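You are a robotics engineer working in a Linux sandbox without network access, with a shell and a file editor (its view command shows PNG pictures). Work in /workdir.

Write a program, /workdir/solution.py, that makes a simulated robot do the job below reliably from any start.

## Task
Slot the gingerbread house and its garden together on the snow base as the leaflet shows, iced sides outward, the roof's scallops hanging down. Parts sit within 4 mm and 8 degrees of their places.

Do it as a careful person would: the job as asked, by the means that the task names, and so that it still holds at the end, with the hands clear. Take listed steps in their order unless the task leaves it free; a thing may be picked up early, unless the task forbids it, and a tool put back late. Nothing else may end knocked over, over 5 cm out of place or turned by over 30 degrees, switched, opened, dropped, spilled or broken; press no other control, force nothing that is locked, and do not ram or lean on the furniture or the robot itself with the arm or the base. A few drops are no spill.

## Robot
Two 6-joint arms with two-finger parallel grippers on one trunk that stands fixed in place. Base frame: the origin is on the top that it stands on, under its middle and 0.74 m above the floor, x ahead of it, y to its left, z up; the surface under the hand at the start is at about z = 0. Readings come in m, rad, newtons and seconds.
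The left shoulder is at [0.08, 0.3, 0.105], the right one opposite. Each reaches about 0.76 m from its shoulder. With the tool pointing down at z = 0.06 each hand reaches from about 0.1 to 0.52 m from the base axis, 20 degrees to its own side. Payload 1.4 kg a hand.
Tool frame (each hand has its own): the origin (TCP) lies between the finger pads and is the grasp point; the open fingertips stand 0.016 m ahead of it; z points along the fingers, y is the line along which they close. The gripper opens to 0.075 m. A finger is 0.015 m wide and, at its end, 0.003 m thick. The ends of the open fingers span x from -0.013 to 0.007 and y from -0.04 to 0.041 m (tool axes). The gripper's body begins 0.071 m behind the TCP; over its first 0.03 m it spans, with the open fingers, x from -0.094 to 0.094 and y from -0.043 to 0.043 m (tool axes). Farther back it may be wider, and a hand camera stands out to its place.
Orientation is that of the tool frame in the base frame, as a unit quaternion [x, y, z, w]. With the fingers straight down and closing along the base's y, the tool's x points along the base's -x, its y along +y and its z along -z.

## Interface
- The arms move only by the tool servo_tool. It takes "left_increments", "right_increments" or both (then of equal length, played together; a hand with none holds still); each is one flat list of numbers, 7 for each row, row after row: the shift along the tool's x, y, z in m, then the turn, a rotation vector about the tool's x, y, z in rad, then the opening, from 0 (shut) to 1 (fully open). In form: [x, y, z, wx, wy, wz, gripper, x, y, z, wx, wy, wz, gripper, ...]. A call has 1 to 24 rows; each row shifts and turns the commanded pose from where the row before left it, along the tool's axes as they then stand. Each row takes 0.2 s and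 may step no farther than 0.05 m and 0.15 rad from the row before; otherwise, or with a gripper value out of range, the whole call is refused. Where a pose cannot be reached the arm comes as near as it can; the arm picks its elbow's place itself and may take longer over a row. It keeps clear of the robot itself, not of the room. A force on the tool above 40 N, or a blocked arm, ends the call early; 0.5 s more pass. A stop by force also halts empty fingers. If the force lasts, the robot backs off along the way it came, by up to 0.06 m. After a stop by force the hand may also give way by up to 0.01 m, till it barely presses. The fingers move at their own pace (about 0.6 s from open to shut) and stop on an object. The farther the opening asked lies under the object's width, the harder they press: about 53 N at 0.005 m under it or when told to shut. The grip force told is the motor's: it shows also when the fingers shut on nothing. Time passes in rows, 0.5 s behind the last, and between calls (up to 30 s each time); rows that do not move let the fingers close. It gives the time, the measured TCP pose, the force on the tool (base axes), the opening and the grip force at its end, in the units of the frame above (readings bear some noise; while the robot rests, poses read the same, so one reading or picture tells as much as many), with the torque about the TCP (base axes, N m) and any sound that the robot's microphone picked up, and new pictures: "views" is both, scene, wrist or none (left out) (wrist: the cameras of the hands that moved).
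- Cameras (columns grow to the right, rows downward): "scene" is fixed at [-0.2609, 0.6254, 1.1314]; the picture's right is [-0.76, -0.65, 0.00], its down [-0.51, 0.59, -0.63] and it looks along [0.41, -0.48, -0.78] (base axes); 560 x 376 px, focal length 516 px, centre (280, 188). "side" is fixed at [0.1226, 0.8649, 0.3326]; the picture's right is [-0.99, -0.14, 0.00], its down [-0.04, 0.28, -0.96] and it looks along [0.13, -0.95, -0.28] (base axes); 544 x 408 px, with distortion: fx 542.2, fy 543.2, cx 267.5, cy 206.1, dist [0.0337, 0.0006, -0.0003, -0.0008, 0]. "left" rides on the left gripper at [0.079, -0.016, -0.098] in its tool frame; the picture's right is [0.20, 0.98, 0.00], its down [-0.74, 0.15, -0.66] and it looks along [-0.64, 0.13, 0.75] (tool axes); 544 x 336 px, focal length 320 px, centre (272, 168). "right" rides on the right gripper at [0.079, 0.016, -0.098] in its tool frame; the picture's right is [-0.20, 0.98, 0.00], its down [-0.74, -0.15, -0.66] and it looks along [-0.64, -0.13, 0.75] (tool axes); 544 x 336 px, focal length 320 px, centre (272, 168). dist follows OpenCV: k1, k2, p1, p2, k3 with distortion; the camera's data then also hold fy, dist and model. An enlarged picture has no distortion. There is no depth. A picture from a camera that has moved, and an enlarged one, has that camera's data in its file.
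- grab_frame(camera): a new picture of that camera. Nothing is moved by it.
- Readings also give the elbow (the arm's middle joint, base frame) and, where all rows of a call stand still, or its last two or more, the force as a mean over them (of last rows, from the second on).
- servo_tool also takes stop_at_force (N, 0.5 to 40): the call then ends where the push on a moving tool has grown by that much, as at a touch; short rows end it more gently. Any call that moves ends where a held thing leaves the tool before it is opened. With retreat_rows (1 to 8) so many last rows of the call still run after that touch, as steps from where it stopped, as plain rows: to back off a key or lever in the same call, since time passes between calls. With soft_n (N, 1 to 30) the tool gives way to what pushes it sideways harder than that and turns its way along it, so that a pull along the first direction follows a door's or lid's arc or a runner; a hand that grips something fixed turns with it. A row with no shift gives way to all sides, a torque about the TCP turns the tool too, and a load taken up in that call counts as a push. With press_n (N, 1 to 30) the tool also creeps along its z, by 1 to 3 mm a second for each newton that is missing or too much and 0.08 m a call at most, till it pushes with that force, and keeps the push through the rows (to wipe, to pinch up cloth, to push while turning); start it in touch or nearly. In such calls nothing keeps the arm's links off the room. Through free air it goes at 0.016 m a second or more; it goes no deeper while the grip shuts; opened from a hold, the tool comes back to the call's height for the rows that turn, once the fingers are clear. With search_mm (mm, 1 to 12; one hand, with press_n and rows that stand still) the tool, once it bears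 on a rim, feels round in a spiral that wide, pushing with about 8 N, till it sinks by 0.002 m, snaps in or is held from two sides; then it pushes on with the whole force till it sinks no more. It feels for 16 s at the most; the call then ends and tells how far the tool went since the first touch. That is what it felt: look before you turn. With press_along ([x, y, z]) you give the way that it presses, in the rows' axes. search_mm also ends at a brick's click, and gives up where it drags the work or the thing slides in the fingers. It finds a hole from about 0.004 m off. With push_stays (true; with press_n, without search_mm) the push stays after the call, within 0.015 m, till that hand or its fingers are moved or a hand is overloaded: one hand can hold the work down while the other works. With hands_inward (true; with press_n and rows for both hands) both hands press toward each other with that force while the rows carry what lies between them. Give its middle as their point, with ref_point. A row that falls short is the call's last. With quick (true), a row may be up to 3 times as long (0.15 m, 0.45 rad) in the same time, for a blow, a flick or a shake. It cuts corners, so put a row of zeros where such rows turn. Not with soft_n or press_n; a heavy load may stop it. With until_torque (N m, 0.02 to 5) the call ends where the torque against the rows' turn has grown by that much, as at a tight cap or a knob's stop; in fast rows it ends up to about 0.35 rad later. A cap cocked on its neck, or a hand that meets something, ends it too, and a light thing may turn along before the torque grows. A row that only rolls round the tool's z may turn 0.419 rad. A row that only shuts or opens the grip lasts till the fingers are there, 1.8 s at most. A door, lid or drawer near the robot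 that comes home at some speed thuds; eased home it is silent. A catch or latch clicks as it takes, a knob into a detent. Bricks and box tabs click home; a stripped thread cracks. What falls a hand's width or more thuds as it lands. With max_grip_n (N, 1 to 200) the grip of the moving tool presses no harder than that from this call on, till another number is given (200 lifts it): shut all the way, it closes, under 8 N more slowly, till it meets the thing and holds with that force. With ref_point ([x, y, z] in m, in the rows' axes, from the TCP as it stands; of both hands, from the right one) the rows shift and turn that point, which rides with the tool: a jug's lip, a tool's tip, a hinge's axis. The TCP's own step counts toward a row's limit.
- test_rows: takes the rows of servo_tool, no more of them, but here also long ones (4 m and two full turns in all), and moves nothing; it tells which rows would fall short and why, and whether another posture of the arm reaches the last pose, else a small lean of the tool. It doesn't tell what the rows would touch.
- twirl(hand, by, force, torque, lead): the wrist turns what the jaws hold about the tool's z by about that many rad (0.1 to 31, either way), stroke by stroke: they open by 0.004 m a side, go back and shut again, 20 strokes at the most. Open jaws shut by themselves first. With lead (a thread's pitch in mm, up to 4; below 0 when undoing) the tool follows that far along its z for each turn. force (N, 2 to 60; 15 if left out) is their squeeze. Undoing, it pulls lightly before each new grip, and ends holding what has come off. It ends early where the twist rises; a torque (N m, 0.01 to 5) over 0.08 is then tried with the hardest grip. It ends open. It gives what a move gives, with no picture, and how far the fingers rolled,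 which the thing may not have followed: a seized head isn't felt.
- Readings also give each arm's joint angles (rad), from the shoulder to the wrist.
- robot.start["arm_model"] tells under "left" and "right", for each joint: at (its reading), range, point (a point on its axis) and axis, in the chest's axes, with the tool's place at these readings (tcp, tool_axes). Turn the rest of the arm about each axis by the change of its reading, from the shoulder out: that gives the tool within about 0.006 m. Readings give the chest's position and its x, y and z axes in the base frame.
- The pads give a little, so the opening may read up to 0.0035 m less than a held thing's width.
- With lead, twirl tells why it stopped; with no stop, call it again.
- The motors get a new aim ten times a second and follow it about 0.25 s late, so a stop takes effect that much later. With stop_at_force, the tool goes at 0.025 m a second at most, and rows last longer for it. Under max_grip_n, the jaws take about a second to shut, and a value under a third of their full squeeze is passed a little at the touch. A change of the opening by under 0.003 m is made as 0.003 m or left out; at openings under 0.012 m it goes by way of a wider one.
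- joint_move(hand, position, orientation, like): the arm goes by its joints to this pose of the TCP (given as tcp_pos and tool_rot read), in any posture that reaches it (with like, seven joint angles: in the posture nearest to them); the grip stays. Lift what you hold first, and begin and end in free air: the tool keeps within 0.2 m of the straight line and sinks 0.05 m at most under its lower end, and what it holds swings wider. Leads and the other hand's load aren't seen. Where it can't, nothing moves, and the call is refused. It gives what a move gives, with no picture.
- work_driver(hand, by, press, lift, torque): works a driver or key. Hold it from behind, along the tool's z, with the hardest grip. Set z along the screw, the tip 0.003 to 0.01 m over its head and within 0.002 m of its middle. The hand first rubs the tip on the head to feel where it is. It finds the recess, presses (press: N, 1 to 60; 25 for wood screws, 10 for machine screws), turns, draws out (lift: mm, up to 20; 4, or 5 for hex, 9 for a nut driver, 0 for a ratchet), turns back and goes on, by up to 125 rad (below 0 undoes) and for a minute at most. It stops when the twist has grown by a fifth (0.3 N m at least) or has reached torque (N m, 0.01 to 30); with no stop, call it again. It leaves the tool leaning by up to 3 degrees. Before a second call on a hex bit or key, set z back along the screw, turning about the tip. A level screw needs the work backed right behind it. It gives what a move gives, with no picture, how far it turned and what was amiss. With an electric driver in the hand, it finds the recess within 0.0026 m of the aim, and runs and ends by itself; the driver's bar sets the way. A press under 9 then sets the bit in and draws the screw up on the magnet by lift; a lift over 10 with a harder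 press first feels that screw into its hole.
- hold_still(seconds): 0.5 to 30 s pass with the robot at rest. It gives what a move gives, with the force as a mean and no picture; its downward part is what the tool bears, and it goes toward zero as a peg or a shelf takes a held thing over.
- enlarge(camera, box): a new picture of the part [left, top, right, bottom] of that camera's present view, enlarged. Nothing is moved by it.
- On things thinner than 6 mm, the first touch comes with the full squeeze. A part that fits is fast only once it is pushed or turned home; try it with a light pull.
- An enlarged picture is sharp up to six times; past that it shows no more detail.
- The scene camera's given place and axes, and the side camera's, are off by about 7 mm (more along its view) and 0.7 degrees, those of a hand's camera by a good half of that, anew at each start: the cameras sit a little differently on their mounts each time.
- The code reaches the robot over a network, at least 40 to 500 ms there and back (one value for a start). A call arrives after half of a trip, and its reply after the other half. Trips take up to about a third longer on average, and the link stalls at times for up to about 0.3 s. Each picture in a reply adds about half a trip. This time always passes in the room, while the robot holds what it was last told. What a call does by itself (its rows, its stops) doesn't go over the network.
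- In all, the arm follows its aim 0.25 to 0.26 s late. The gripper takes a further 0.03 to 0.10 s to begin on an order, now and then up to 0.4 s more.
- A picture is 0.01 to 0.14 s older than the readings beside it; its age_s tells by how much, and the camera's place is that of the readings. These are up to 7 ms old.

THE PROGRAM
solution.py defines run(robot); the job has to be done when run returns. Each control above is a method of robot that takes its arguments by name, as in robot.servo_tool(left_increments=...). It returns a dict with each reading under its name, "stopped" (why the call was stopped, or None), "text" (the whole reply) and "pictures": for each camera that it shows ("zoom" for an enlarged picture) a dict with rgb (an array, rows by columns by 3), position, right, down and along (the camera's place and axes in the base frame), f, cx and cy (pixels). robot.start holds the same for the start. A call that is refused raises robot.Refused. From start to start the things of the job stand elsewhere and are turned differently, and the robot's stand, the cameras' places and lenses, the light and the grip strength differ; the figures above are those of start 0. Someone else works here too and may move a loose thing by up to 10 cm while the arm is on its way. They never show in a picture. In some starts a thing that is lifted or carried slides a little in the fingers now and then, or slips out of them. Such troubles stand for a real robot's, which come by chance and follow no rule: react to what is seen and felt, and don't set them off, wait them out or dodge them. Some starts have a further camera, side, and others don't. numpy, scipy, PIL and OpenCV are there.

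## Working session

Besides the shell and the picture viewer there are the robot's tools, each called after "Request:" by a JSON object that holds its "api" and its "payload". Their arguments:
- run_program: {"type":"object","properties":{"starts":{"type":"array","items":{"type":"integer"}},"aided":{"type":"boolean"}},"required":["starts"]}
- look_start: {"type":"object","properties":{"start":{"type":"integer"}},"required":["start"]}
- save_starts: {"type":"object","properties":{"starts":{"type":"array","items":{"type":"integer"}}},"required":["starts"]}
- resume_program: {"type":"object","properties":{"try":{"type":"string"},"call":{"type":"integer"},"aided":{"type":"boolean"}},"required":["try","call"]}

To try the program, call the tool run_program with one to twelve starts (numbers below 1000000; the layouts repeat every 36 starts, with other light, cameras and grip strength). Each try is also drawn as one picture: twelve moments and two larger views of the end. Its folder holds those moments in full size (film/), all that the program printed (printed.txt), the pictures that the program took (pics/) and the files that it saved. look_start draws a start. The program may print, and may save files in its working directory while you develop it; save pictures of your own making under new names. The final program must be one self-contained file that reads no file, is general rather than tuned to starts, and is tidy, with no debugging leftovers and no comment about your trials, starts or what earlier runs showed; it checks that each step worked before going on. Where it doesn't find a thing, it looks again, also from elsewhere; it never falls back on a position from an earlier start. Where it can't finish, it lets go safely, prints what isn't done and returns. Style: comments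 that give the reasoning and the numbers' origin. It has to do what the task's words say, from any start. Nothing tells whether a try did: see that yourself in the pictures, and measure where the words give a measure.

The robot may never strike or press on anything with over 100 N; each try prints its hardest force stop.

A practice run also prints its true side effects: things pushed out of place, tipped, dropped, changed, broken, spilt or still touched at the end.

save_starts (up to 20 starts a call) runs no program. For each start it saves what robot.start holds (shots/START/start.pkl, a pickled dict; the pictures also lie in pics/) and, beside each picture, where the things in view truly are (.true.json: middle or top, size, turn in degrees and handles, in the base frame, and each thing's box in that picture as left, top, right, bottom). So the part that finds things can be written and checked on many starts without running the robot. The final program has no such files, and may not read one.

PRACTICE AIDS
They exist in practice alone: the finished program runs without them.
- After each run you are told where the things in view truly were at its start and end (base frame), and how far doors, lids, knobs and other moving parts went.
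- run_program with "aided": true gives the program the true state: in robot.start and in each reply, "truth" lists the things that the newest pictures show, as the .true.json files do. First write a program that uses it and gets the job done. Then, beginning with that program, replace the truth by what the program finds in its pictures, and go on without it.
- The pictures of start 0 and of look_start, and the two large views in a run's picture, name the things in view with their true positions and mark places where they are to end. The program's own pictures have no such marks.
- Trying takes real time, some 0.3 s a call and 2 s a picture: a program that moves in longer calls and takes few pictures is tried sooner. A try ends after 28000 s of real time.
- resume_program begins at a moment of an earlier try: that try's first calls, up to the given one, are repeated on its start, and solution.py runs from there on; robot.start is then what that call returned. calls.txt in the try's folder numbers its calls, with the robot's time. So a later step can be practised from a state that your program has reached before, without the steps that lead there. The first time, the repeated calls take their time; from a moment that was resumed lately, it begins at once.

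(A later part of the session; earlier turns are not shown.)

```bash
cd /workdir/dev; cat arm.py
```

```text
from model import *
#--
# ---------------------------------------------------------------------------------------------------------------
# The robot's body, as balls (x, y, z, radius in mm) that were sized from its outline in pictures.
# ---------------------------------------------------------------------------------------------------------------
LINK_BALLS = np.array([(0, 0, 0, -60, 55), (0, 10, 0, 0, 55)] + [(1, 0, 0, z, 45) for z in (50, 105, 160, 215)]
                      + [(2, 0, 0, 0, 58), (2, 45, 0, 50, 52)] + [(2, x, 0, 60, 42) for x in (100, 150, 200)]
                      + [(3, 0, 0, 0, 48), (3, 35, 0, -30, 45), (3, 68, 0, -74, 44), (4, 0, 0, 0, 44)])


def gripper_balls(hand, opening):
    """The gripper in the tool's frame. The fingers are points on their skin, no farther apart than a part is thick."""
    balls = [(x, y, -83, 25) for x in (-78, -45, -12) for y in (-23, 0, 23)] + [(-44, 0, -135, 36), (-82, 0, -106, 19)]
    balls += [(89, -18 * SIDE[hand], -107, 25)] + [(x, -0.2 * x * SIDE[hand], x / 5 - 130, 14) for x in (0, 20, 40, 60)]
    for z in (16, 11, 5, -2, -10, -19, -29, -40, -52, -64):
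        x0, x1, y0, y1 = (np.interp(z, FINGER[:, 0], FINGER[:, k]) for k in range(1, 5))
        for x in np.linspace(x0, x1, int((x1 - x0) / 13) + 2):
            for y in (y0, np.interp(x, (x0, x1), (0.6 * y1, y1))):
                balls += [(x, side * (y + opening * 500), z, 0) for side in (1, -1)]
    return np.array(balls, float) / 1000


def gripper_shape(opening):
    """What the gripper hides in a picture."""
    shape = Shape().box(-97, 10, -50, 50, -100, -64, 'unknown').box(-75, -13, -31, 31, -165, -100, 'unknown')
    for side, finger_shape in FINGERS.items():
        for quad in finger_shape.quads:
            shape.face(quad * 1000 + (0, side * opening * 500, 0), 'unknown')
    return shape.done()


LINK_SHAPES = {1: Shape().box(-35, 35, -38, 38, -40, 290, 'unknown').done(),
               2: Shape().box(-40, 250, -35, 35, 0, 95, 'unknown').done(),
               3: Shape().box(-38, 90, -38, 38, -105, 38, 'unknown').done(),
               6: Shape().box(82, 108, -30, 30, -130, -104, 'unknown').box(-15, 85, -18, 18, -135, -115, 'unknown').done()}


class Stopped(Exception):
    """A move or a step did not go as planned."""


class NoWay(Stopped):
    """A move was not begun, since there is no room for it."""


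class Arm:
    """Moves one arm by its joints and knows where its tool truly is.

    The readings miss the true pose by several degrees. Offsets of the joints, their flex under the arm's weight, their
    play, and offsets of the base and the tool explain that to about 0.4 mm; every picture refines these numbers."""

    # A joint comes to rest this far (rad) short of its command, give or take 0.003, and farther for each N m that it bears.
    FRICTION, DRAG = np.array([(7, 6.3, 16.5, 12.5, 12.5, 11), (0, 1.9, 0, 5.5, 0, 0)]) / 1000
    PLAY = 0.003
    # Rows: joint offset (rad), flex (rad per N m), play (rad), base, tool, and the tool's rest in this posture (m, rad).
    GUESS = np.array([[0] * 6, [0, 0.7, 0, 6, 15, 0], [-3, -0.6, -0.4, -0.6, -1, -0.7], [0] * 6, [0] * 6, [0] * 6]) / 1000
    DOUBT = np.array([[20, 25, 25, 50, 50, 35], [0, 1, 1, 5, 12, 0], [1, 0.5, 0.5, 0.5, 0.8, 0.8],
                      [12, 12, 5, 15, 15, 15], [1, 1, 1, 6, 6, 6], [0.5, 0.5, 0.5, 2.5, 2.5, 2.5]]) / 1000
    SCATTER = np.diag([0.0003] * 3 + [0.0013] * 3) ** 2
    # Link, mass (kg) and its place: rough figures, since flex is learnt per N m of them.
    MASSES = ((1, 1.3, (0, 0, 0.132)), (2, 1.0, (0.12, 0, 0.05)), (3, 0.85, (0, 0, -0.06)), (5, 0.75, (-0.005, 0, -0.07)))

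    def __init__(self, robot, hand):
        self.robot, self.hand, self.stand = robot, hand, np.eye(4)
        self.errors, self.covariance = self.GUESS.copy(), np.diag(self.DOUBT.ravel() ** 2)
        self.eye, self.lens = camera_mount(hand), robot.start['pictures'][hand]
        self.heading, self.play = np.zeros(6), np.zeros(6)
        self.grip, self.q, self.partner = 1.0, None, None
        self.held = self.seat = None  # the part in the hand, and its pose in the tool's frame
        self.read(robot.start)
        self.command, self.order, self.run_up = self.measured, self.q, np.array([0, 0, 0, 12, 24, 17]) / 1000
        self.body = Thing(hand, gripper_shape(self.opening), self.tool(), rough=True)

    def read(self, reply):
        """The joint angles are told in steps of 0.1 degrees; the places of tool and elbow (0.1 mm) refine them."""
        hand = self.hand
        q = np.delete(reply[hand + '_joint angles'], 2)
        self.measured = pose(Rot.from_quat(reply[hand + '_tool_rot']).as_matrix(), reply[hand + '_tcp_pos'])
        frames = links(hand, q)
        axes, origins = joint_axes(hand, frames), frames[:, :3, 3]
        J = np.vstack([np.cross(axes, origins[6] - origins[:6]).T * 8, axes.T,
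                       np.cross(axes, origins[2] - origins[:6]).T * (8, 8, 0, 0, 0, 0), np.eye(6)])
        miss = np.r_[(self.measured[:3, 3] - origins[6]) * 8, twist(self.measured @ inv(frames[6]))[3:],
                     (reply[hand + '_elbow'] - origins[2]) * 8, np.zeros(6)]
        q = q + np.linalg.lstsq(J, miss, rcond=None)[0]
        if self.q is not None:
            self.play = np.clip(self.play + (q - self.q) / self.PLAY, -1, 1)
        self.q, self.opening, self.force = q, reply[hand + '_opening'], np.array(reply[hand + '_wrist_force'])
        self.squeeze = reply[hand + '_finger_force']

    def weight_torques(self, q):
        frames = links(self.hand, q)
        axes, torques = joint_axes(self.hand, frames), np.zeros(6)
        for link, mass, place in self.MASSES:
            lever = move(frames[link], place) - frames[:link + 1, :3, 3]
            torques[:link + 1] += 9.81 * mass * (axes[:link + 1, 1] * lever[:, 0] - axes[:link + 1, 0] * lever[:, 1])
        return torques

    def friction(self, q):
        return self.FRICTION + self.DRAG * np.abs(self.weight_torques(q))

    def frames(self, q):
        """The true frames of joints and tool in the kit's frame, good enough for planning."""
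        offset, flex, play, base, tool, local = self.errors
        frames = self.stand @ screw(base) @ links(self.hand, q + offset + flex * self.weight_torques(self.q))
        frames[..., 6, :, :] = frames[..., 6, :, :] @ screw(tool + local)
        return frames

    def tool(self, errors=None):
        """The tool's true pose now."""
        offset, flex, play, base, tool, local = self.errors if errors is None else errors
        true = self.q + offset + flex * self.weight_torques(self.q) + play * self.play
        return self.stand @ screw(base) @ links(self.hand, true)[6] @ screw(tool + local)

    def joints(self, T):
        """The readings at which the tool is truly at T, leaving the play aside."""
        offset, flex, play, base, tool, local = self.errors
        q = inverse_kinematics(self.hand, inv(self.stand @ screw(base)) @ T @ inv(screw(tool + local))) - offset
        return q - flex * self.weight_torques(q if q.ndim == 1 and np.isfinite(q).all() else self.q)

    def withdrawn(self, T, distance):
        """The tool drawn straight back from T. Where the wrist would near its stop, the tool leans outward as it goes."""
        T = T @ shift(np.multiply.outer(distance, (0, 0, -1)))
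        q = self.joints(T)
        lean = 0.75 * np.clip(np.nan_to_num(q[..., 3], nan=np.pi) - HIGH[3] + 0.2, 0, 0.4)
        azimuth = turn(2, -SIDE[self.hand] * q[..., 0])
        return about(T[..., :3, 3], azimuth @ turn(1, -lean) @ inv(azimuth)) @ T

    def doubt(self):
        """The covariance of the tool's pose, and how that pose depends on the errors."""
        back = inv(self.tool())
        H = np.array([twist(back @ self.tool(self.errors + step.reshape(6, 6))) for step in np.eye(36) * 1e-5]).T / 1e-5
        return H @ self.covariance @ H.T + self.SCATTER, H

    def learn(self, T, covariance):
        """Takes in the tool's pose as a fit found it, which began from tool() and doubt()."""
        before, H = self.doubt()
        gain = self.covariance @ H.T @ np.linalg.inv(before)
        self.errors = self.errors + (gain @ twist(inv(self.tool()) @ T)).reshape(6, 6)
        self.covariance = self.covariance - gain @ (before - covariance) @ gain.T

    def forget(self):
        """What was left over in the last posture tells nothing of the next; the rest may have drifted a little."""
        self.errors[5] = self.covariance[30:] = self.covariance[:, 30:] = 0
        self.covariance += np.diag((self.DOUBT * np.c_[[0.004] * 5 + [1]]).ravel() ** 2)

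    def balls(self, q, opening, sway=0.0):
        """Middles and radii of the balls that make up the arm at these joint angles, with room for the hand to `sway` (rad)."""
        frames, gripper = self.frames(q), gripper_balls(self.hand, opening)
        gripper[:, 3] -= sway * np.minimum(gripper[:, 2], 0)
        frame = frames[..., LINK_BALLS[:, 0], :, :]
        arm = (frame[..., :3, :3] @ LINK_BALLS[:, 1:4, None])[..., 0] / 1000 + frame[..., :3, 3]
        return np.concatenate([arm, move(frames[..., 6, :, :], gripper[:, :3])], -2), np.r_[LINK_BALLS[:, 4] / 1000, gripper[:, 3]]

    def load(self):
        """Points on what the hand holds, in the tool's frame."""
        return move(self.seat, SKINS[self.held.name]) if self.held else None

    def send(self, commands):
        """Plays commanded joint angles, one a row. The robot rounds increments to 4 places, so that is done here too."""
        if np.isnan(commands).any():
            raise NoWay('out of reach')
        rows = []
        for q in commands:
            target = links(self.hand, np.clip(q, LOW + 0.01, HIGH - 0.01))[6]
            step = twist(inv(self.command) @ target)
            for T in between(self.command, target, int(max(np.linalg.norm(step[:3]) / 0.048, np.linalg.norm(step[3:]) / 0.145)) + 1):
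                row = twist(inv(self.command) @ T).round(4)
                self.command = self.command @ screw(row)
                rows.append([*row, self.grip])
        self.order = np.array(commands[-1])
        return self.play_rows(rows)

    def play_rows(self, rows):
        for k in range(0, len(rows), 24):
            reply = self.robot.servo_tool(**{self.hand + '_increments': np.ravel(rows[k:k + 24]).tolist()})
            self.read(reply)
            self.partner.read(reply)
            if reply['stopped'] or 'out of reach' in reply['text']:
                self.command, self.order = self.measured, self.q
                raise Stopped(reply['stopped'] or 'out of reach')
        return reply

    def follow(self, path):
        """Leads the joints along a path, each command ahead of its joint by the friction."""
        commands, last, friction = [], self.q, self.friction(path[-1])
        if np.abs(path[-1] - last).max() > 0.25:
            self.forget()
        for q in path:
            self.heading = np.where(np.abs(q - last) > 0.0003, np.sign(q - last), self.heading)
            self.play = np.clip(self.play + (q - last) / self.PLAY, -1, 1)
            commands.append(q + friction * self.heading)
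            last = q
        self.q = last
        return self.send(commands)

    def slide(self, T, step=0.004):
        """Moves the tool on a straight line, by about `step` a row."""
        way = twist(inv(self.tool()) @ T)
        count = int(max(np.linalg.norm(way[:3]), 0.15 * np.linalg.norm(way[3:])) / step) + 1
        return self.trace(between(self.tool(), T, count))

    def trace(self, poses):
        path = np.array([self.joints(T) for T in poses])
        if slack(path).min() < 0:
            raise NoWay('out of reach')
        way = np.diff(np.vstack([self.q + self.errors[2] * self.play, path]), axis=0)
        play, steps = self.play, []
        for q, step in zip(path, way):
            play = np.where(np.abs(step) > 0.0015, np.sign(step), play)
            steps.append(q - self.errors[2] * play)
        return self.follow(steps)

    def settle(self, T, point, within=0.001, tries=6):
        """Nudges the joints till `point` (in the tool's frame) and the tool's axes are where T puts them.
        A joint that is right is left slack; one that sticks gets a little more each time."""
        extra = np.zeros(6)
        for k in range(tries + 1):
            miss = twist(inv(self.tool() @ shift(point)) @ T @ shift(point))
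            error = self.joints(T) - self.q - self.errors[2] * self.play
            if k == tries or (np.linalg.norm(miss[:3]) < within and np.linalg.norm(miss[3:]) < 8 * within):
                return miss
            way = np.sign(error) * (np.abs(error) > 0.0012)
            before = self.q
            self.send([self.q + (error - self.errors[2] * (way - self.play) + way * (self.friction(self.q) + extra)) * np.abs(way)])
            extra = np.where((way * (self.q - before) < 0.6 * np.abs(error)) & (way != 0), extra + 0.002, 0)

    def wrist_plan(self, T, points):
        """For `points` (in the tool's frame) to come where T puts them: the turns of the shoulder and the three wrist
        joints, how far each of those moves the points sideways, and the sideways miss if only the shoulder turns."""
        frames, now = self.frames(self.q), move(self.tool(), points)
        J = np.cross(joint_axes(self.hand, frames)[:, None], now - frames[:6, None, :3, 3])[[1, 3, 4, 5]]
        miss = move(T, points) - now
        A, b = (np.concatenate([x[..., :2].reshape(*x.shape[:-2], -1), 5 * x[..., 2].mean(-1)[..., None]], -1) for x in (J, miss))
        turns = np.linalg.solve(A @ A.T + 1e-4 * np.eye(4), A @ b)
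        left = (miss - J[0] * miss[:, 2].mean() / J[0, :, 2].mean())[:, :2]
        return turns, np.abs(turns) * np.linalg.norm(J[..., :2], axis=2).max(1), np.linalg.norm(left, axis=1).max()

    def align(self, T, points, within, tries=10):
        """Aims the points at their places below. A joint can't take a small step, as it jumps once it breaks free.
        So the wrist joints that are off are drawn back and run up to their mark anew, while all others keep still."""
        for _ in range(tries):
            turns, effects, miss = self.wrist_plan(T, points)
            if miss < within:
                return
            joints = 3 + np.nonzero(effects[1:] >= min(0.6 * within, effects[1:].max()))[0]
            marks = (self.q + self.errors[2] * (self.play - 1))[joints] + turns[joints - 2]
            rows = np.tile(self.order, (5, 1))
            rows[:, joints] = marks + np.outer((0, 0, 1, 1, 0), self.run_up[joints]) - np.outer((1, 1, 0, 0, 0), 0.032)
            self.send(rows)
            self.play[joints] = 1
            self.run_up[joints] = np.clip(self.run_up[joints] + 0.4 * (marks - self.q[joints]), 0.005, 0.03)

    def dip(self, depth, point):
        """Lowers a point of the tool (raises it, for a depth below 0) by the shoulder alone, which leaves the aim as it is."""
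        frames = self.frames(self.q)
        lever = -np.cross(joint_axes(self.hand, frames)[1], move(frames[6], point) - frames[1, :3, 3])[2]
        rows = np.tile(self.order, (6, 1))
        rows[:, 1] = self.q[1] + (0.021 if depth > 0 else -0.027) + depth / lever * np.linspace(-0.25, 1, 6)
        self.send(rows)

    def relax(self):
        return self.send([self.q])

    def open_to(self, width):
        self.grip = min(1.0, width / 0.075)
        return self.send([self.q] * 3)

    def pinch(self, width, squeeze):
        """Closes to about `squeeze` under a thing's width and returns the force. The full grip would break gingerbread,
        and so may the first touch under max_grip_n. The fingers act as a spring of 5 N a mm. They go by whole mm from
        where they are (by 2 mm at the narrow end), and squeeze hard if they stall short of what is asked.
        So a second row eases the order, too little to move them."""
        start, wanted = self.opening * 1000, (width - squeeze) * 1000
        step = 2 if wanted < 12 else 1
        aim = step * (start + round(wanted / step - start))
        asked = (aim + 0.5 if step == 2 else wanted, min(aim + 1.35, width * 1000 + 0.3))
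        self.grip = asked[1] / 75
        # A row that stands still would wait for the fingers.
        self.play_rows([[0, 0, z, 0, 0, 0, mm / 75] for z, mm in zip((0.0002, -0.0002), asked)])
        return self.squeeze
```

```bash
cd /workdir/dev; cat cell.py
```

```text
from plan import *
from contextlib import contextmanager, suppress
#--
# ---------------------------------------------------------------------------------------------------------------
# The work cell: where everything is, how that is seen, and how the arms get about.
# Spreads are in m along x, y, z and in rad about them.
# ---------------------------------------------------------------------------------------------------------------
FIXED_CAMERA_DOUBT = [0.006, 0.006, 0.012, 0.01, 0.01, 0.01]  # the data sheet's 7 mm and 0.7 degrees
HAND_CAMERA_DOUBT = [0.003, 0.003, 0.007, 0.005, 0.005, 0.005]
STANDING = [0.001, 0.002, 0.0003, 0.005, 0.03, 0.012]  # the play of a part in a rack
LYING = [0.003, 0.003, 0.0005, 0.01, 0.01, 0.1]  # a loose part on the ground
PARKED = np.array([(swing, -0.45, elbow, 1.1, np.pi / 2, 0) for swing in (0, -0.3, -0.6) for elbow in (1.95, 1.45)])
OUTLOOKS = np.array([(x, y, 0.03) for x in (0.22, 0.33, 0.45) for y in (-0.37, -0.2, 0.025, 0.22, 0.39)])
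# A loose part that hasn't been found yet may lie anywhere in this layer.
BLANKET = Thing('blanket', Shape().box(50, 600, -520, 560, 0, 35, 'unknown').done())


class Cell:
    def __init__(self, robot):
        self.robot = robot
        self.arms = {hand: Arm(robot, hand) for hand in SIDE}
        self.arms['left'].partner, self.arms['right'].partner = self.arms['right'], self.arms['left']
        self.kit = [Thing(kind, SHAPES[kind]) for kind in ('base', 'board')]
        self.parts = [Thing(kind, SHAPES[kind], T) for kind, T in RACKED]
        self.stand, self.room = Thing('stand', POLE, rough=True), Thing('room', ROOM)
        self.snapshots = []

    def scenery(self):
        """All that a camera may see, with the arms and what they hold where they are now."""
        things = self.kit + self.parts + [self.stand]
        for arm in self.arms.values():
            arm.body.T, arm.body.shape = arm.tool(), gripper_shape(arm.opening)
            frames = arm.frames(arm.q)
            things += [arm.body] + [Thing(arm.hand, shape, frames[k], rough=True) for k, shape in LINK_SHAPES.items()]
            if arm.held:
                arm.held.T = arm.body.T @ arm.seat
        return things

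    def hiders(self):
        """A copy of the robot as it stands now, for what it hides in a picture."""
        return [Thing(thing.name, thing.shape, thing.T, rough=True) for thing in self.scenery() if thing.rough]

    def fixtures(self, arm, spared):
        """All that can't get out of an arm's way, the other arm's foot included, but for one part."""
        foot = Thing('arm', Balls(*(values[:4] for values in arm.partner.balls(PARKED[1], 0))))
        return self.kit + [part for part in self.parts if part is not spared] + [self.stand, self.room, foot]

    def obstacles(self, arm):
        self.scenery()
        other = arm.partner
        return self.fixtures(arm, arm.held) + [Thing('arm', Balls(*other.balls(other.q, other.opening)))]

    def locate(self, pictures):
        """Finds the robot's place in the kit's frame with the fixed cameras: the model's colours are tried at a grid
        of places and turns, and the best of them are refined by their edges."""
        pictures = {name: pictures[name] for name in ('scene', 'side') if name in pictures}
        x, y, yaw = (a.ravel() for a in np.meshgrid(*[np.arange(-0.2, 0.201, 0.0125)] * 2, np.radians(np.arange(-20, 21, 4))))
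        middle = np.array([0.35, 0.025, 0])
        places = shift(middle + np.c_[x, y, 0 * x]) @ turn(2, yaw) @ shift(-middle)
        view = View(pictures['scene'], Thing('camera', None, camera_pose(pictures['scene'])))
        caster = Caster(view, self.kit + self.parts)
        pixels = np.stack(np.meshgrid(*(np.arange(-20.0, n + 20, 3) for n in view.size)), -1).reshape(-1, 2)
        faces, depth = caster.cast(pixels)
        chosen = np.random.default_rng(0).permutation(np.nonzero(faces >= 0)[0])[:600]
        points = view.T[:3, 3] + view.rays(pixels[chosen]) * depth[chosen, None]
        model = Probes.emphasise(caster.colours[faces[chosen]])
        model -= model.mean(0)
        scores = []
        for chunk in np.array_split(places, 12):
            seen = Probes.emphasise(view.sample(view.project(move(chunk, points))[0], 2.0))
            seen -= seen.mean(1, keepdims=True)
            scores.append((seen * model).sum((1, 2)) / np.sqrt((seen ** 2).sum((1, 2)) + 1))
        scores, results = np.concatenate(scores), []
        for _ in range(4):
            best = scores.argmax()
            scores[np.hypot(x - x[best], y - y[best]) < 0.03] = -np.inf
            self.stand_at(inv(places[best]))
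            cameras = {name: Thing(name, None, self.stand.T @ camera_pose(picture)) for name, picture in pictures.items()}
            ties = [Tie(self.stand, None, self.stand.T, [0.012, 0.012, 0.0005, 0.0005, 0.0005, 0.035], self.stand.T @ shift(middle))]
            ties += [Tie(cameras[name], self.stand, camera_pose(picture), FIXED_CAMERA_DOUBT) for name, picture in pictures.items()]
            things = self.scenery()
            fit = Fit([(View(picture, cameras[name]), things) for name, picture in pictures.items()], ties).run()
            results.append((fit.support(), self.stand.T))
            if results[-1][0] > 0.5:
                break
        support, T = max(results, key=lambda result: result[0])
        self.stand_at(T)
        return support

    def stand_at(self, T):
        self.stand.T = T
        for arm in self.arms.values():
            arm.stand = T

    def picture(self, hand, points=None):
        """A hand camera's picture, enlarged to hold just these points, but to no less than the model's 0.33 mm a pixel."""
        arm = self.arms[hand]
        whole = View(arm.lens, arm.body, arm.eye)
        if points is not None:
            px, depth = whole.project(points)
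            size = whole.size * min(1, max(*((np.ptp(px, axis=0) + 24) / whole.size), 0.00033 * whole.f / depth.mean()))
            corner = np.clip((px.min(0) + px.max(0) - size) / 2, 0, whole.size - size)
            if size[0] < 0.85 * whole.size[0]:
                box = [int(v) for v in (*corner, *(corner + size))]
                return View(self.robot.enlarge(camera=hand, box=box)['pictures']['zoom'], arm.body, arm.eye)
        return View(self.robot.grab_frame(camera=hand)['pictures'][hand], arm.body, arm.eye)

    def fit(self, views, focus=None, ties=(), touching=None, upsets=()):
        """Fits the tools and the things with ties to the views, and tells how well the part in `focus` shows. An arm
        that is `touching` something bends, so nothing is learnt about it then."""
        things = self.scenery()
        scenes = [(view, things) for view in views]
        arms = [arm for arm in self.arms.values() if any(view.mount is arm.body for view in views)]
        ties = [*ties, *(Tie(arm.body, None, arm.body.T, arm.doubt()[0] + (arm is touching) * 16 * arm.SCATTER) for arm in arms)]
        fit, share = fit_part(scenes, focus, ties, upsets) if focus else (Fit(scenes, ties).run(), 0)
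        for arm in arms:
            if arm is not touching and any(view.mount is arm.body and fit.support(view=view) > SEEN for view in views):
                arm.learn(arm.body.T, fit.spread(arm.body))
            if arm.held and share > 0.4:
                arm.seat = inv(arm.body.T) @ arm.held.T
        if focus and share < 0.35 and not focus.base:
            focus.thing.T = focus.T
        return share

    @staticmethod
    def resting(part):
        """The tie of a part that waits to be taken."""
        if part.name not in SWEETS and part.T[2, 2] > 0.95:
            return Tie(part, None, part.T, STANDING)
        # Nothing in a picture tells how a round thing is turned, so that is not left to chance.
        spread = LYING[:5] + [0.002] if part.name == 'gumdrop' and part.T[2, 2] > 0.95 else LYING
        return Tie(part, None, part.T, spread, inv(part.T) @ shift(move(part.T, part.shape.middle)))

    def find_eye(self, arm, pictures):
        """Finds how the hand camera sits on its mount from the outline of the open fingers."""
        camera = Thing('camera', None, camera_mount(arm.hand))
        fingers = [Thing('finger', shape, shift(0, side * arm.opening / 2, 0)) for side, shape in FINGERS.items()]
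        Fit([(View(picture, camera), fingers) for picture in pictures], [Tie(camera, None, camera.T, HAND_CAMERA_DOUBT)]).run()
        arm.eye = camera.T

    def travel(self, arm, goal, margin=0.012):
        """Takes the arm to these joint angles on a free way. It slows at corners, which it would cut otherwise."""
        way = route(arm, goal, self.obstacles(arm), arm.load(), margin) if slack(goal) > 0 else None
        if way is None:
            raise NoWay('no free way')
        path = []
        for a, b in zip(way, way[1:]):
            share = np.linspace(0, np.pi, int(span(a, b) / 0.02) + 4)[1:]
            path.append(a + np.outer((1 - np.cos(share)) / 2, b - a))
        arm.follow(np.vstack(path))

    def needs(self, arm, poses):
        """The room that an arm is going to take at these poses of its tool."""
        return [Thing('arm', Balls(*arm.balls(q, arm.opening))) for q in map(arm.joints, poses) if slack(q) > 0]

    def park(self, arm, blockers=()):
        """Draws the arm in, and swings it out or up where the other arm needs the room. Its fingers open, out of the view."""
        gap = clearance(arm, PARKED, 0.075, self.obstacles(arm) + list(blockers), most=0.05)
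        home = PARKED[gap.round(3).argmax()]
        if span(arm.q, home) > 0.03:
            self.travel(arm, home, 0.02)
        if arm.grip < 1:
            arm.open_to(0.075)

    def vantages(self, arm, points, facings, blockers=(), distance=(0.2, 0.6)):
        """Joint angles from which the hand camera sees the points, the best first. `facings`: good sides to see them from."""
        count, target = 20000, points.mean(0)
        facings = facings / np.linalg.norm(facings, axis=1)[:, None]
        toward = RANDOM.standard_normal((count, 3)) * 0.6 + RANDOM.choice(facings, count)
        toward /= np.linalg.norm(toward, axis=1)[:, None]
        far = RANDOM.uniform(*distance, count)
        right = np.cross(toward, RANDOM.standard_normal((count, 3)))
        right /= np.linalg.norm(right, axis=1)[:, None]
        cameras = shift(target + toward * far[:, None])
        cameras[:, :3, :3] = np.stack([right, np.cross(right, toward), -toward], -1)
        # The fingers fill the picture's lower half, so the target goes into the upper one.
        q = arm.joints(cameras @ turn(1, RANDOM.uniform(-0.15, 0.15, count)) @ turn(0, -0.18) @ inv(arm.eye))
        # Gingerbread shows well against the table, and badly against the brown walls beyond it.
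        behind = target - toward * target[2] / np.maximum(toward[:, 2:], 0.01)
        dim = (np.abs(behind[:, :2] - (0.335, 0.02)) > (0.365, 0.5)).any(1)
        cost = 3 * (1 - (toward @ facings.T).max(1)) + 3 * far + 0.7 * span(q, arm.q) + dim
        order = np.argsort(cost)
        order = order[((slack(q) > 0.12) & (toward[:, 2] > 0.1))[order]][:1200]
        order = order[clearance(arm, q[order], arm.opening, self.obstacles(arm) + [*blockers, BLANKET], most=0.03) > 0.025]
        # Of those that look from about the same side, the best one stays.
        order = order[np.sort(np.unique(np.rint(4 * toward[order]), axis=0, return_index=True)[1])]
        screens = [thing for thing in self.scenery() if thing.name != arm.hand and thing is not arm.partner.held]
        for k in order:
            view = View(arm.lens, Thing('camera', None, cameras[k]))
            px, depth = view.project(points)
            cost[k] += 4 * np.mean(Caster(view, screens).cast(px)[1] < depth - 0.004)
        return q[order[np.argsort(cost[order])]]

    def watch(self, arm, *args, **options):
        """Takes the hand camera to a vantage, if there is one that it can get to."""
        q = self.vantages(arm, *args, **options)
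        for _ in range(3):
            if len(q):
                with suppress(Stopped):
                    self.travel(arm, q[0], 0.02)
                    return arm.relax()
                q = q[span(q, q[0]) > 0.25]

    def wake(self):
        """Finds the kit, lifts the hands clear and learns how their cameras sit."""
        if self.locate(self.robot.start['pictures']) < 0.4:
            raise Stopped('the kit is not in sight')
        for hand, arm in self.arms.items():
            pictures = [self.robot.start['pictures'][hand]]
            raised = inverse_kinematics(hand, shift(0, 0, 0.028) @ arm.measured)
            # The wrist can't point straight down much higher than this, so the hand tips outward as it rises on.
            tipped = inverse_kinematics(hand, shift(-0.02, 0, 0.1) @ about(arm.measured[:3, 3], turn(1, -0.45)) @ arm.measured)
            for q in (raised, tipped):
                arm.follow(np.linspace(arm.q, q, 8)[1:])
                pictures.append(self.robot.grab_frame(camera=hand)['pictures'][hand])
            self.find_eye(arm, pictures)
            self.fit([View(pictures[-1], arm.body, arm.eye)])

    def survey(self):
        """Each hand looks over its own side and the snow base from several sides, which also teaches its arm's errors."""
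        for arm in self.arms.values():
            s = SIDE[arm.hand]
            for y, facing in ((0.25 * s, (-0.6, 0, 1)), (0.2 * s, (0, 0.7 * s, 1)), (HOUSE_Y / 1000, (0, s, 0.9)),
                              (HOUSE_Y / 1000, (-0.7, 0.3 * s, 1)), (0.25 * s, (0.2, -0.4 * s, 1))):
                self.snapshot(arm, move(shift(0.35, y, 0.03), [(-0.05, 0, 0), (0.05, 0, 0)]), [facing], (0.27, 0.4))
            self.park(arm)

    def snapshot(self, arm, points, facings, distance):
        """Takes a picture from a vantage and keeps it, with the robot as it stands in it."""
        self.watch(arm, points, np.array(facings), distance=distance)
        view = self.picture(arm.hand)
        self.fit([view])
        robot = self.hiders()
        self.snapshots.append((view.fix(), robot))
        return view

    def onlooker(self, point):
        """The arm on this point's side, with the other one out of its way."""
        arm = self.arms['left' if point[1] > HOUSE_Y / 1000 else 'right']
        self.park(arm.partner)
        return arm

    def study(self, kind, T):
        """Takes two close snapshots of where a part should be, the second across the first."""
        points = move(T, SKINS[kind][::len(SKINS[kind]) // 8 + 1])
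        arm = self.onlooker(points.mean(0))
        around = [(np.cos(a), np.sin(a), 1) for a in np.arange(8) * np.pi / 4]
        x, y, _ = self.snapshot(arm, points, around, (0.2, 0.35)).T[:3, 3] - points.mean(0)
        self.snapshot(arm, points, [(y, -x, np.hypot(x, y)), (-y, x, np.hypot(x, y))], (0.2, 0.35))

    def glances(self, part, snapshots):
        """Snapshots, beside what would be in them without this part."""
        others = [self.room] + self.kit + [other for other in self.parts if other is not part]
        return [Glance(view, others + robot) for view, robot in snapshots]

    def likeness(self, part, snapshots):
        """How far the colours bear out that the part is where it is thought to be: from -1 (gone) to 1."""
        return vote(self.glances(part, snapshots), part.shape.spots(80), part.T)

    def polish(self, focus, snapshots, upsets=()):
        """Fits a part's edges in snapshots, and tells how well it shows."""
        part = focus.thing
        things = self.kit + [other for other in self.parts if other is not part] + [part]
        share = fit_part([(view, things + robot) for view, robot in snapshots], focus, upsets=upsets)[1]
        if share < 0.35:
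            part.T = focus.T
        return share

    def spot(self, part, likely, allowed):
        """The pose that the snapshots' colours favour most for a part, and its vote. Besides the `likely` poses it is
        tried all over the table, standing and lying, and then ever closer to the three best spots.
        `allowed` tells for points of the table whether the part's middle may be there."""
        glances, shape = self.glances(part, self.snapshots), part.shape
        attitudes = turn(1, np.array([0, 0.5, -0.5]) * np.pi) @ shift(-shape.middle)

        def tried(draws, attitude, count):
            spots = shape.spots(count)
            poses = grounded(shift(draws * (1, 1, 0)) @ turn(2, draws[:, 2]) @ attitudes[attitude], spots[0])
            return poses, vote(glances, spots, poses) - ~allowed(draws[:, :2])
        points = GRID[::3, ::3].reshape(-1, 2)
        scores = tried(np.c_[points, RANDOM.uniform(-np.pi, np.pi, len(points))], RANDOM.integers(0, 3, len(points)), 30)[1]
        found = list(zip(vote(glances, shape.spots(80), likely) + 0.05 - ~allowed(move(likely, shape.middle)[:, :2]), likely))
        for _ in range(3):
            best, attitude = np.r_[points[scores.argmax()], 0], RANDOM.integers(0, 3, 3000)
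            scores[np.linalg.norm(points - best[:2], axis=1) < 0.03] = -2
            reach = np.array([0.4 * np.ptp(shape.corners)] * 2 + [np.pi])
            for narrowing in (1, 0.25, 0.08):
                draws = best + narrowing * reach * RANDOM.uniform(-1, 1, (len(attitude), 3))
                poses, votes = tried(draws, attitude, 80)
                best, attitude = draws[votes.argmax()], np.full(400, attitude[votes.argmax()])
            found.append((votes.max(), poses[votes.argmax()]))
        return max(found, key=lambda entry: entry[0])

    def find(self, part, likely):
        """Looks for a part from more and more outlooks, the nearest first. Whatever has its colours is studied closely,
        and is believed only if it has its edges too: the board's rim or a shadow may get a good vote."""
        last = part.T
        outlooks = sorted(OUTLOOKS, key=lambda point: np.linalg.norm(point - last[:3, 3]))
        ruled_out = np.zeros((0, 2))
        if not self.snapshots:
            self.study(part.name, last)
        while outlooks and len(ruled_out) < 6:
            score, T = self.spot(part, likely, lambda points: (cdist(points, ruled_out) > 0.015).all(1))
            if score > 0.25:
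                middle = move(T, part.shape.middle)[None, :2]
                self.study(part.name, T)
                score, part.T = self.spot(part, likely, lambda points: cdist(points, middle)[:, 0] < 0.03)
                if score > 0.15 and self.polish(self.resting(part), self.snapshots[-2:]) > SEEN:
                    return True
                part.T, ruled_out = last, np.vstack([ruled_out, middle])
            else:
                point = outlooks.pop(0)
                self.snapshot(self.onlooker(point), point[None], [(0, 0, 1)], (0.25, 0.4))
        return False
```

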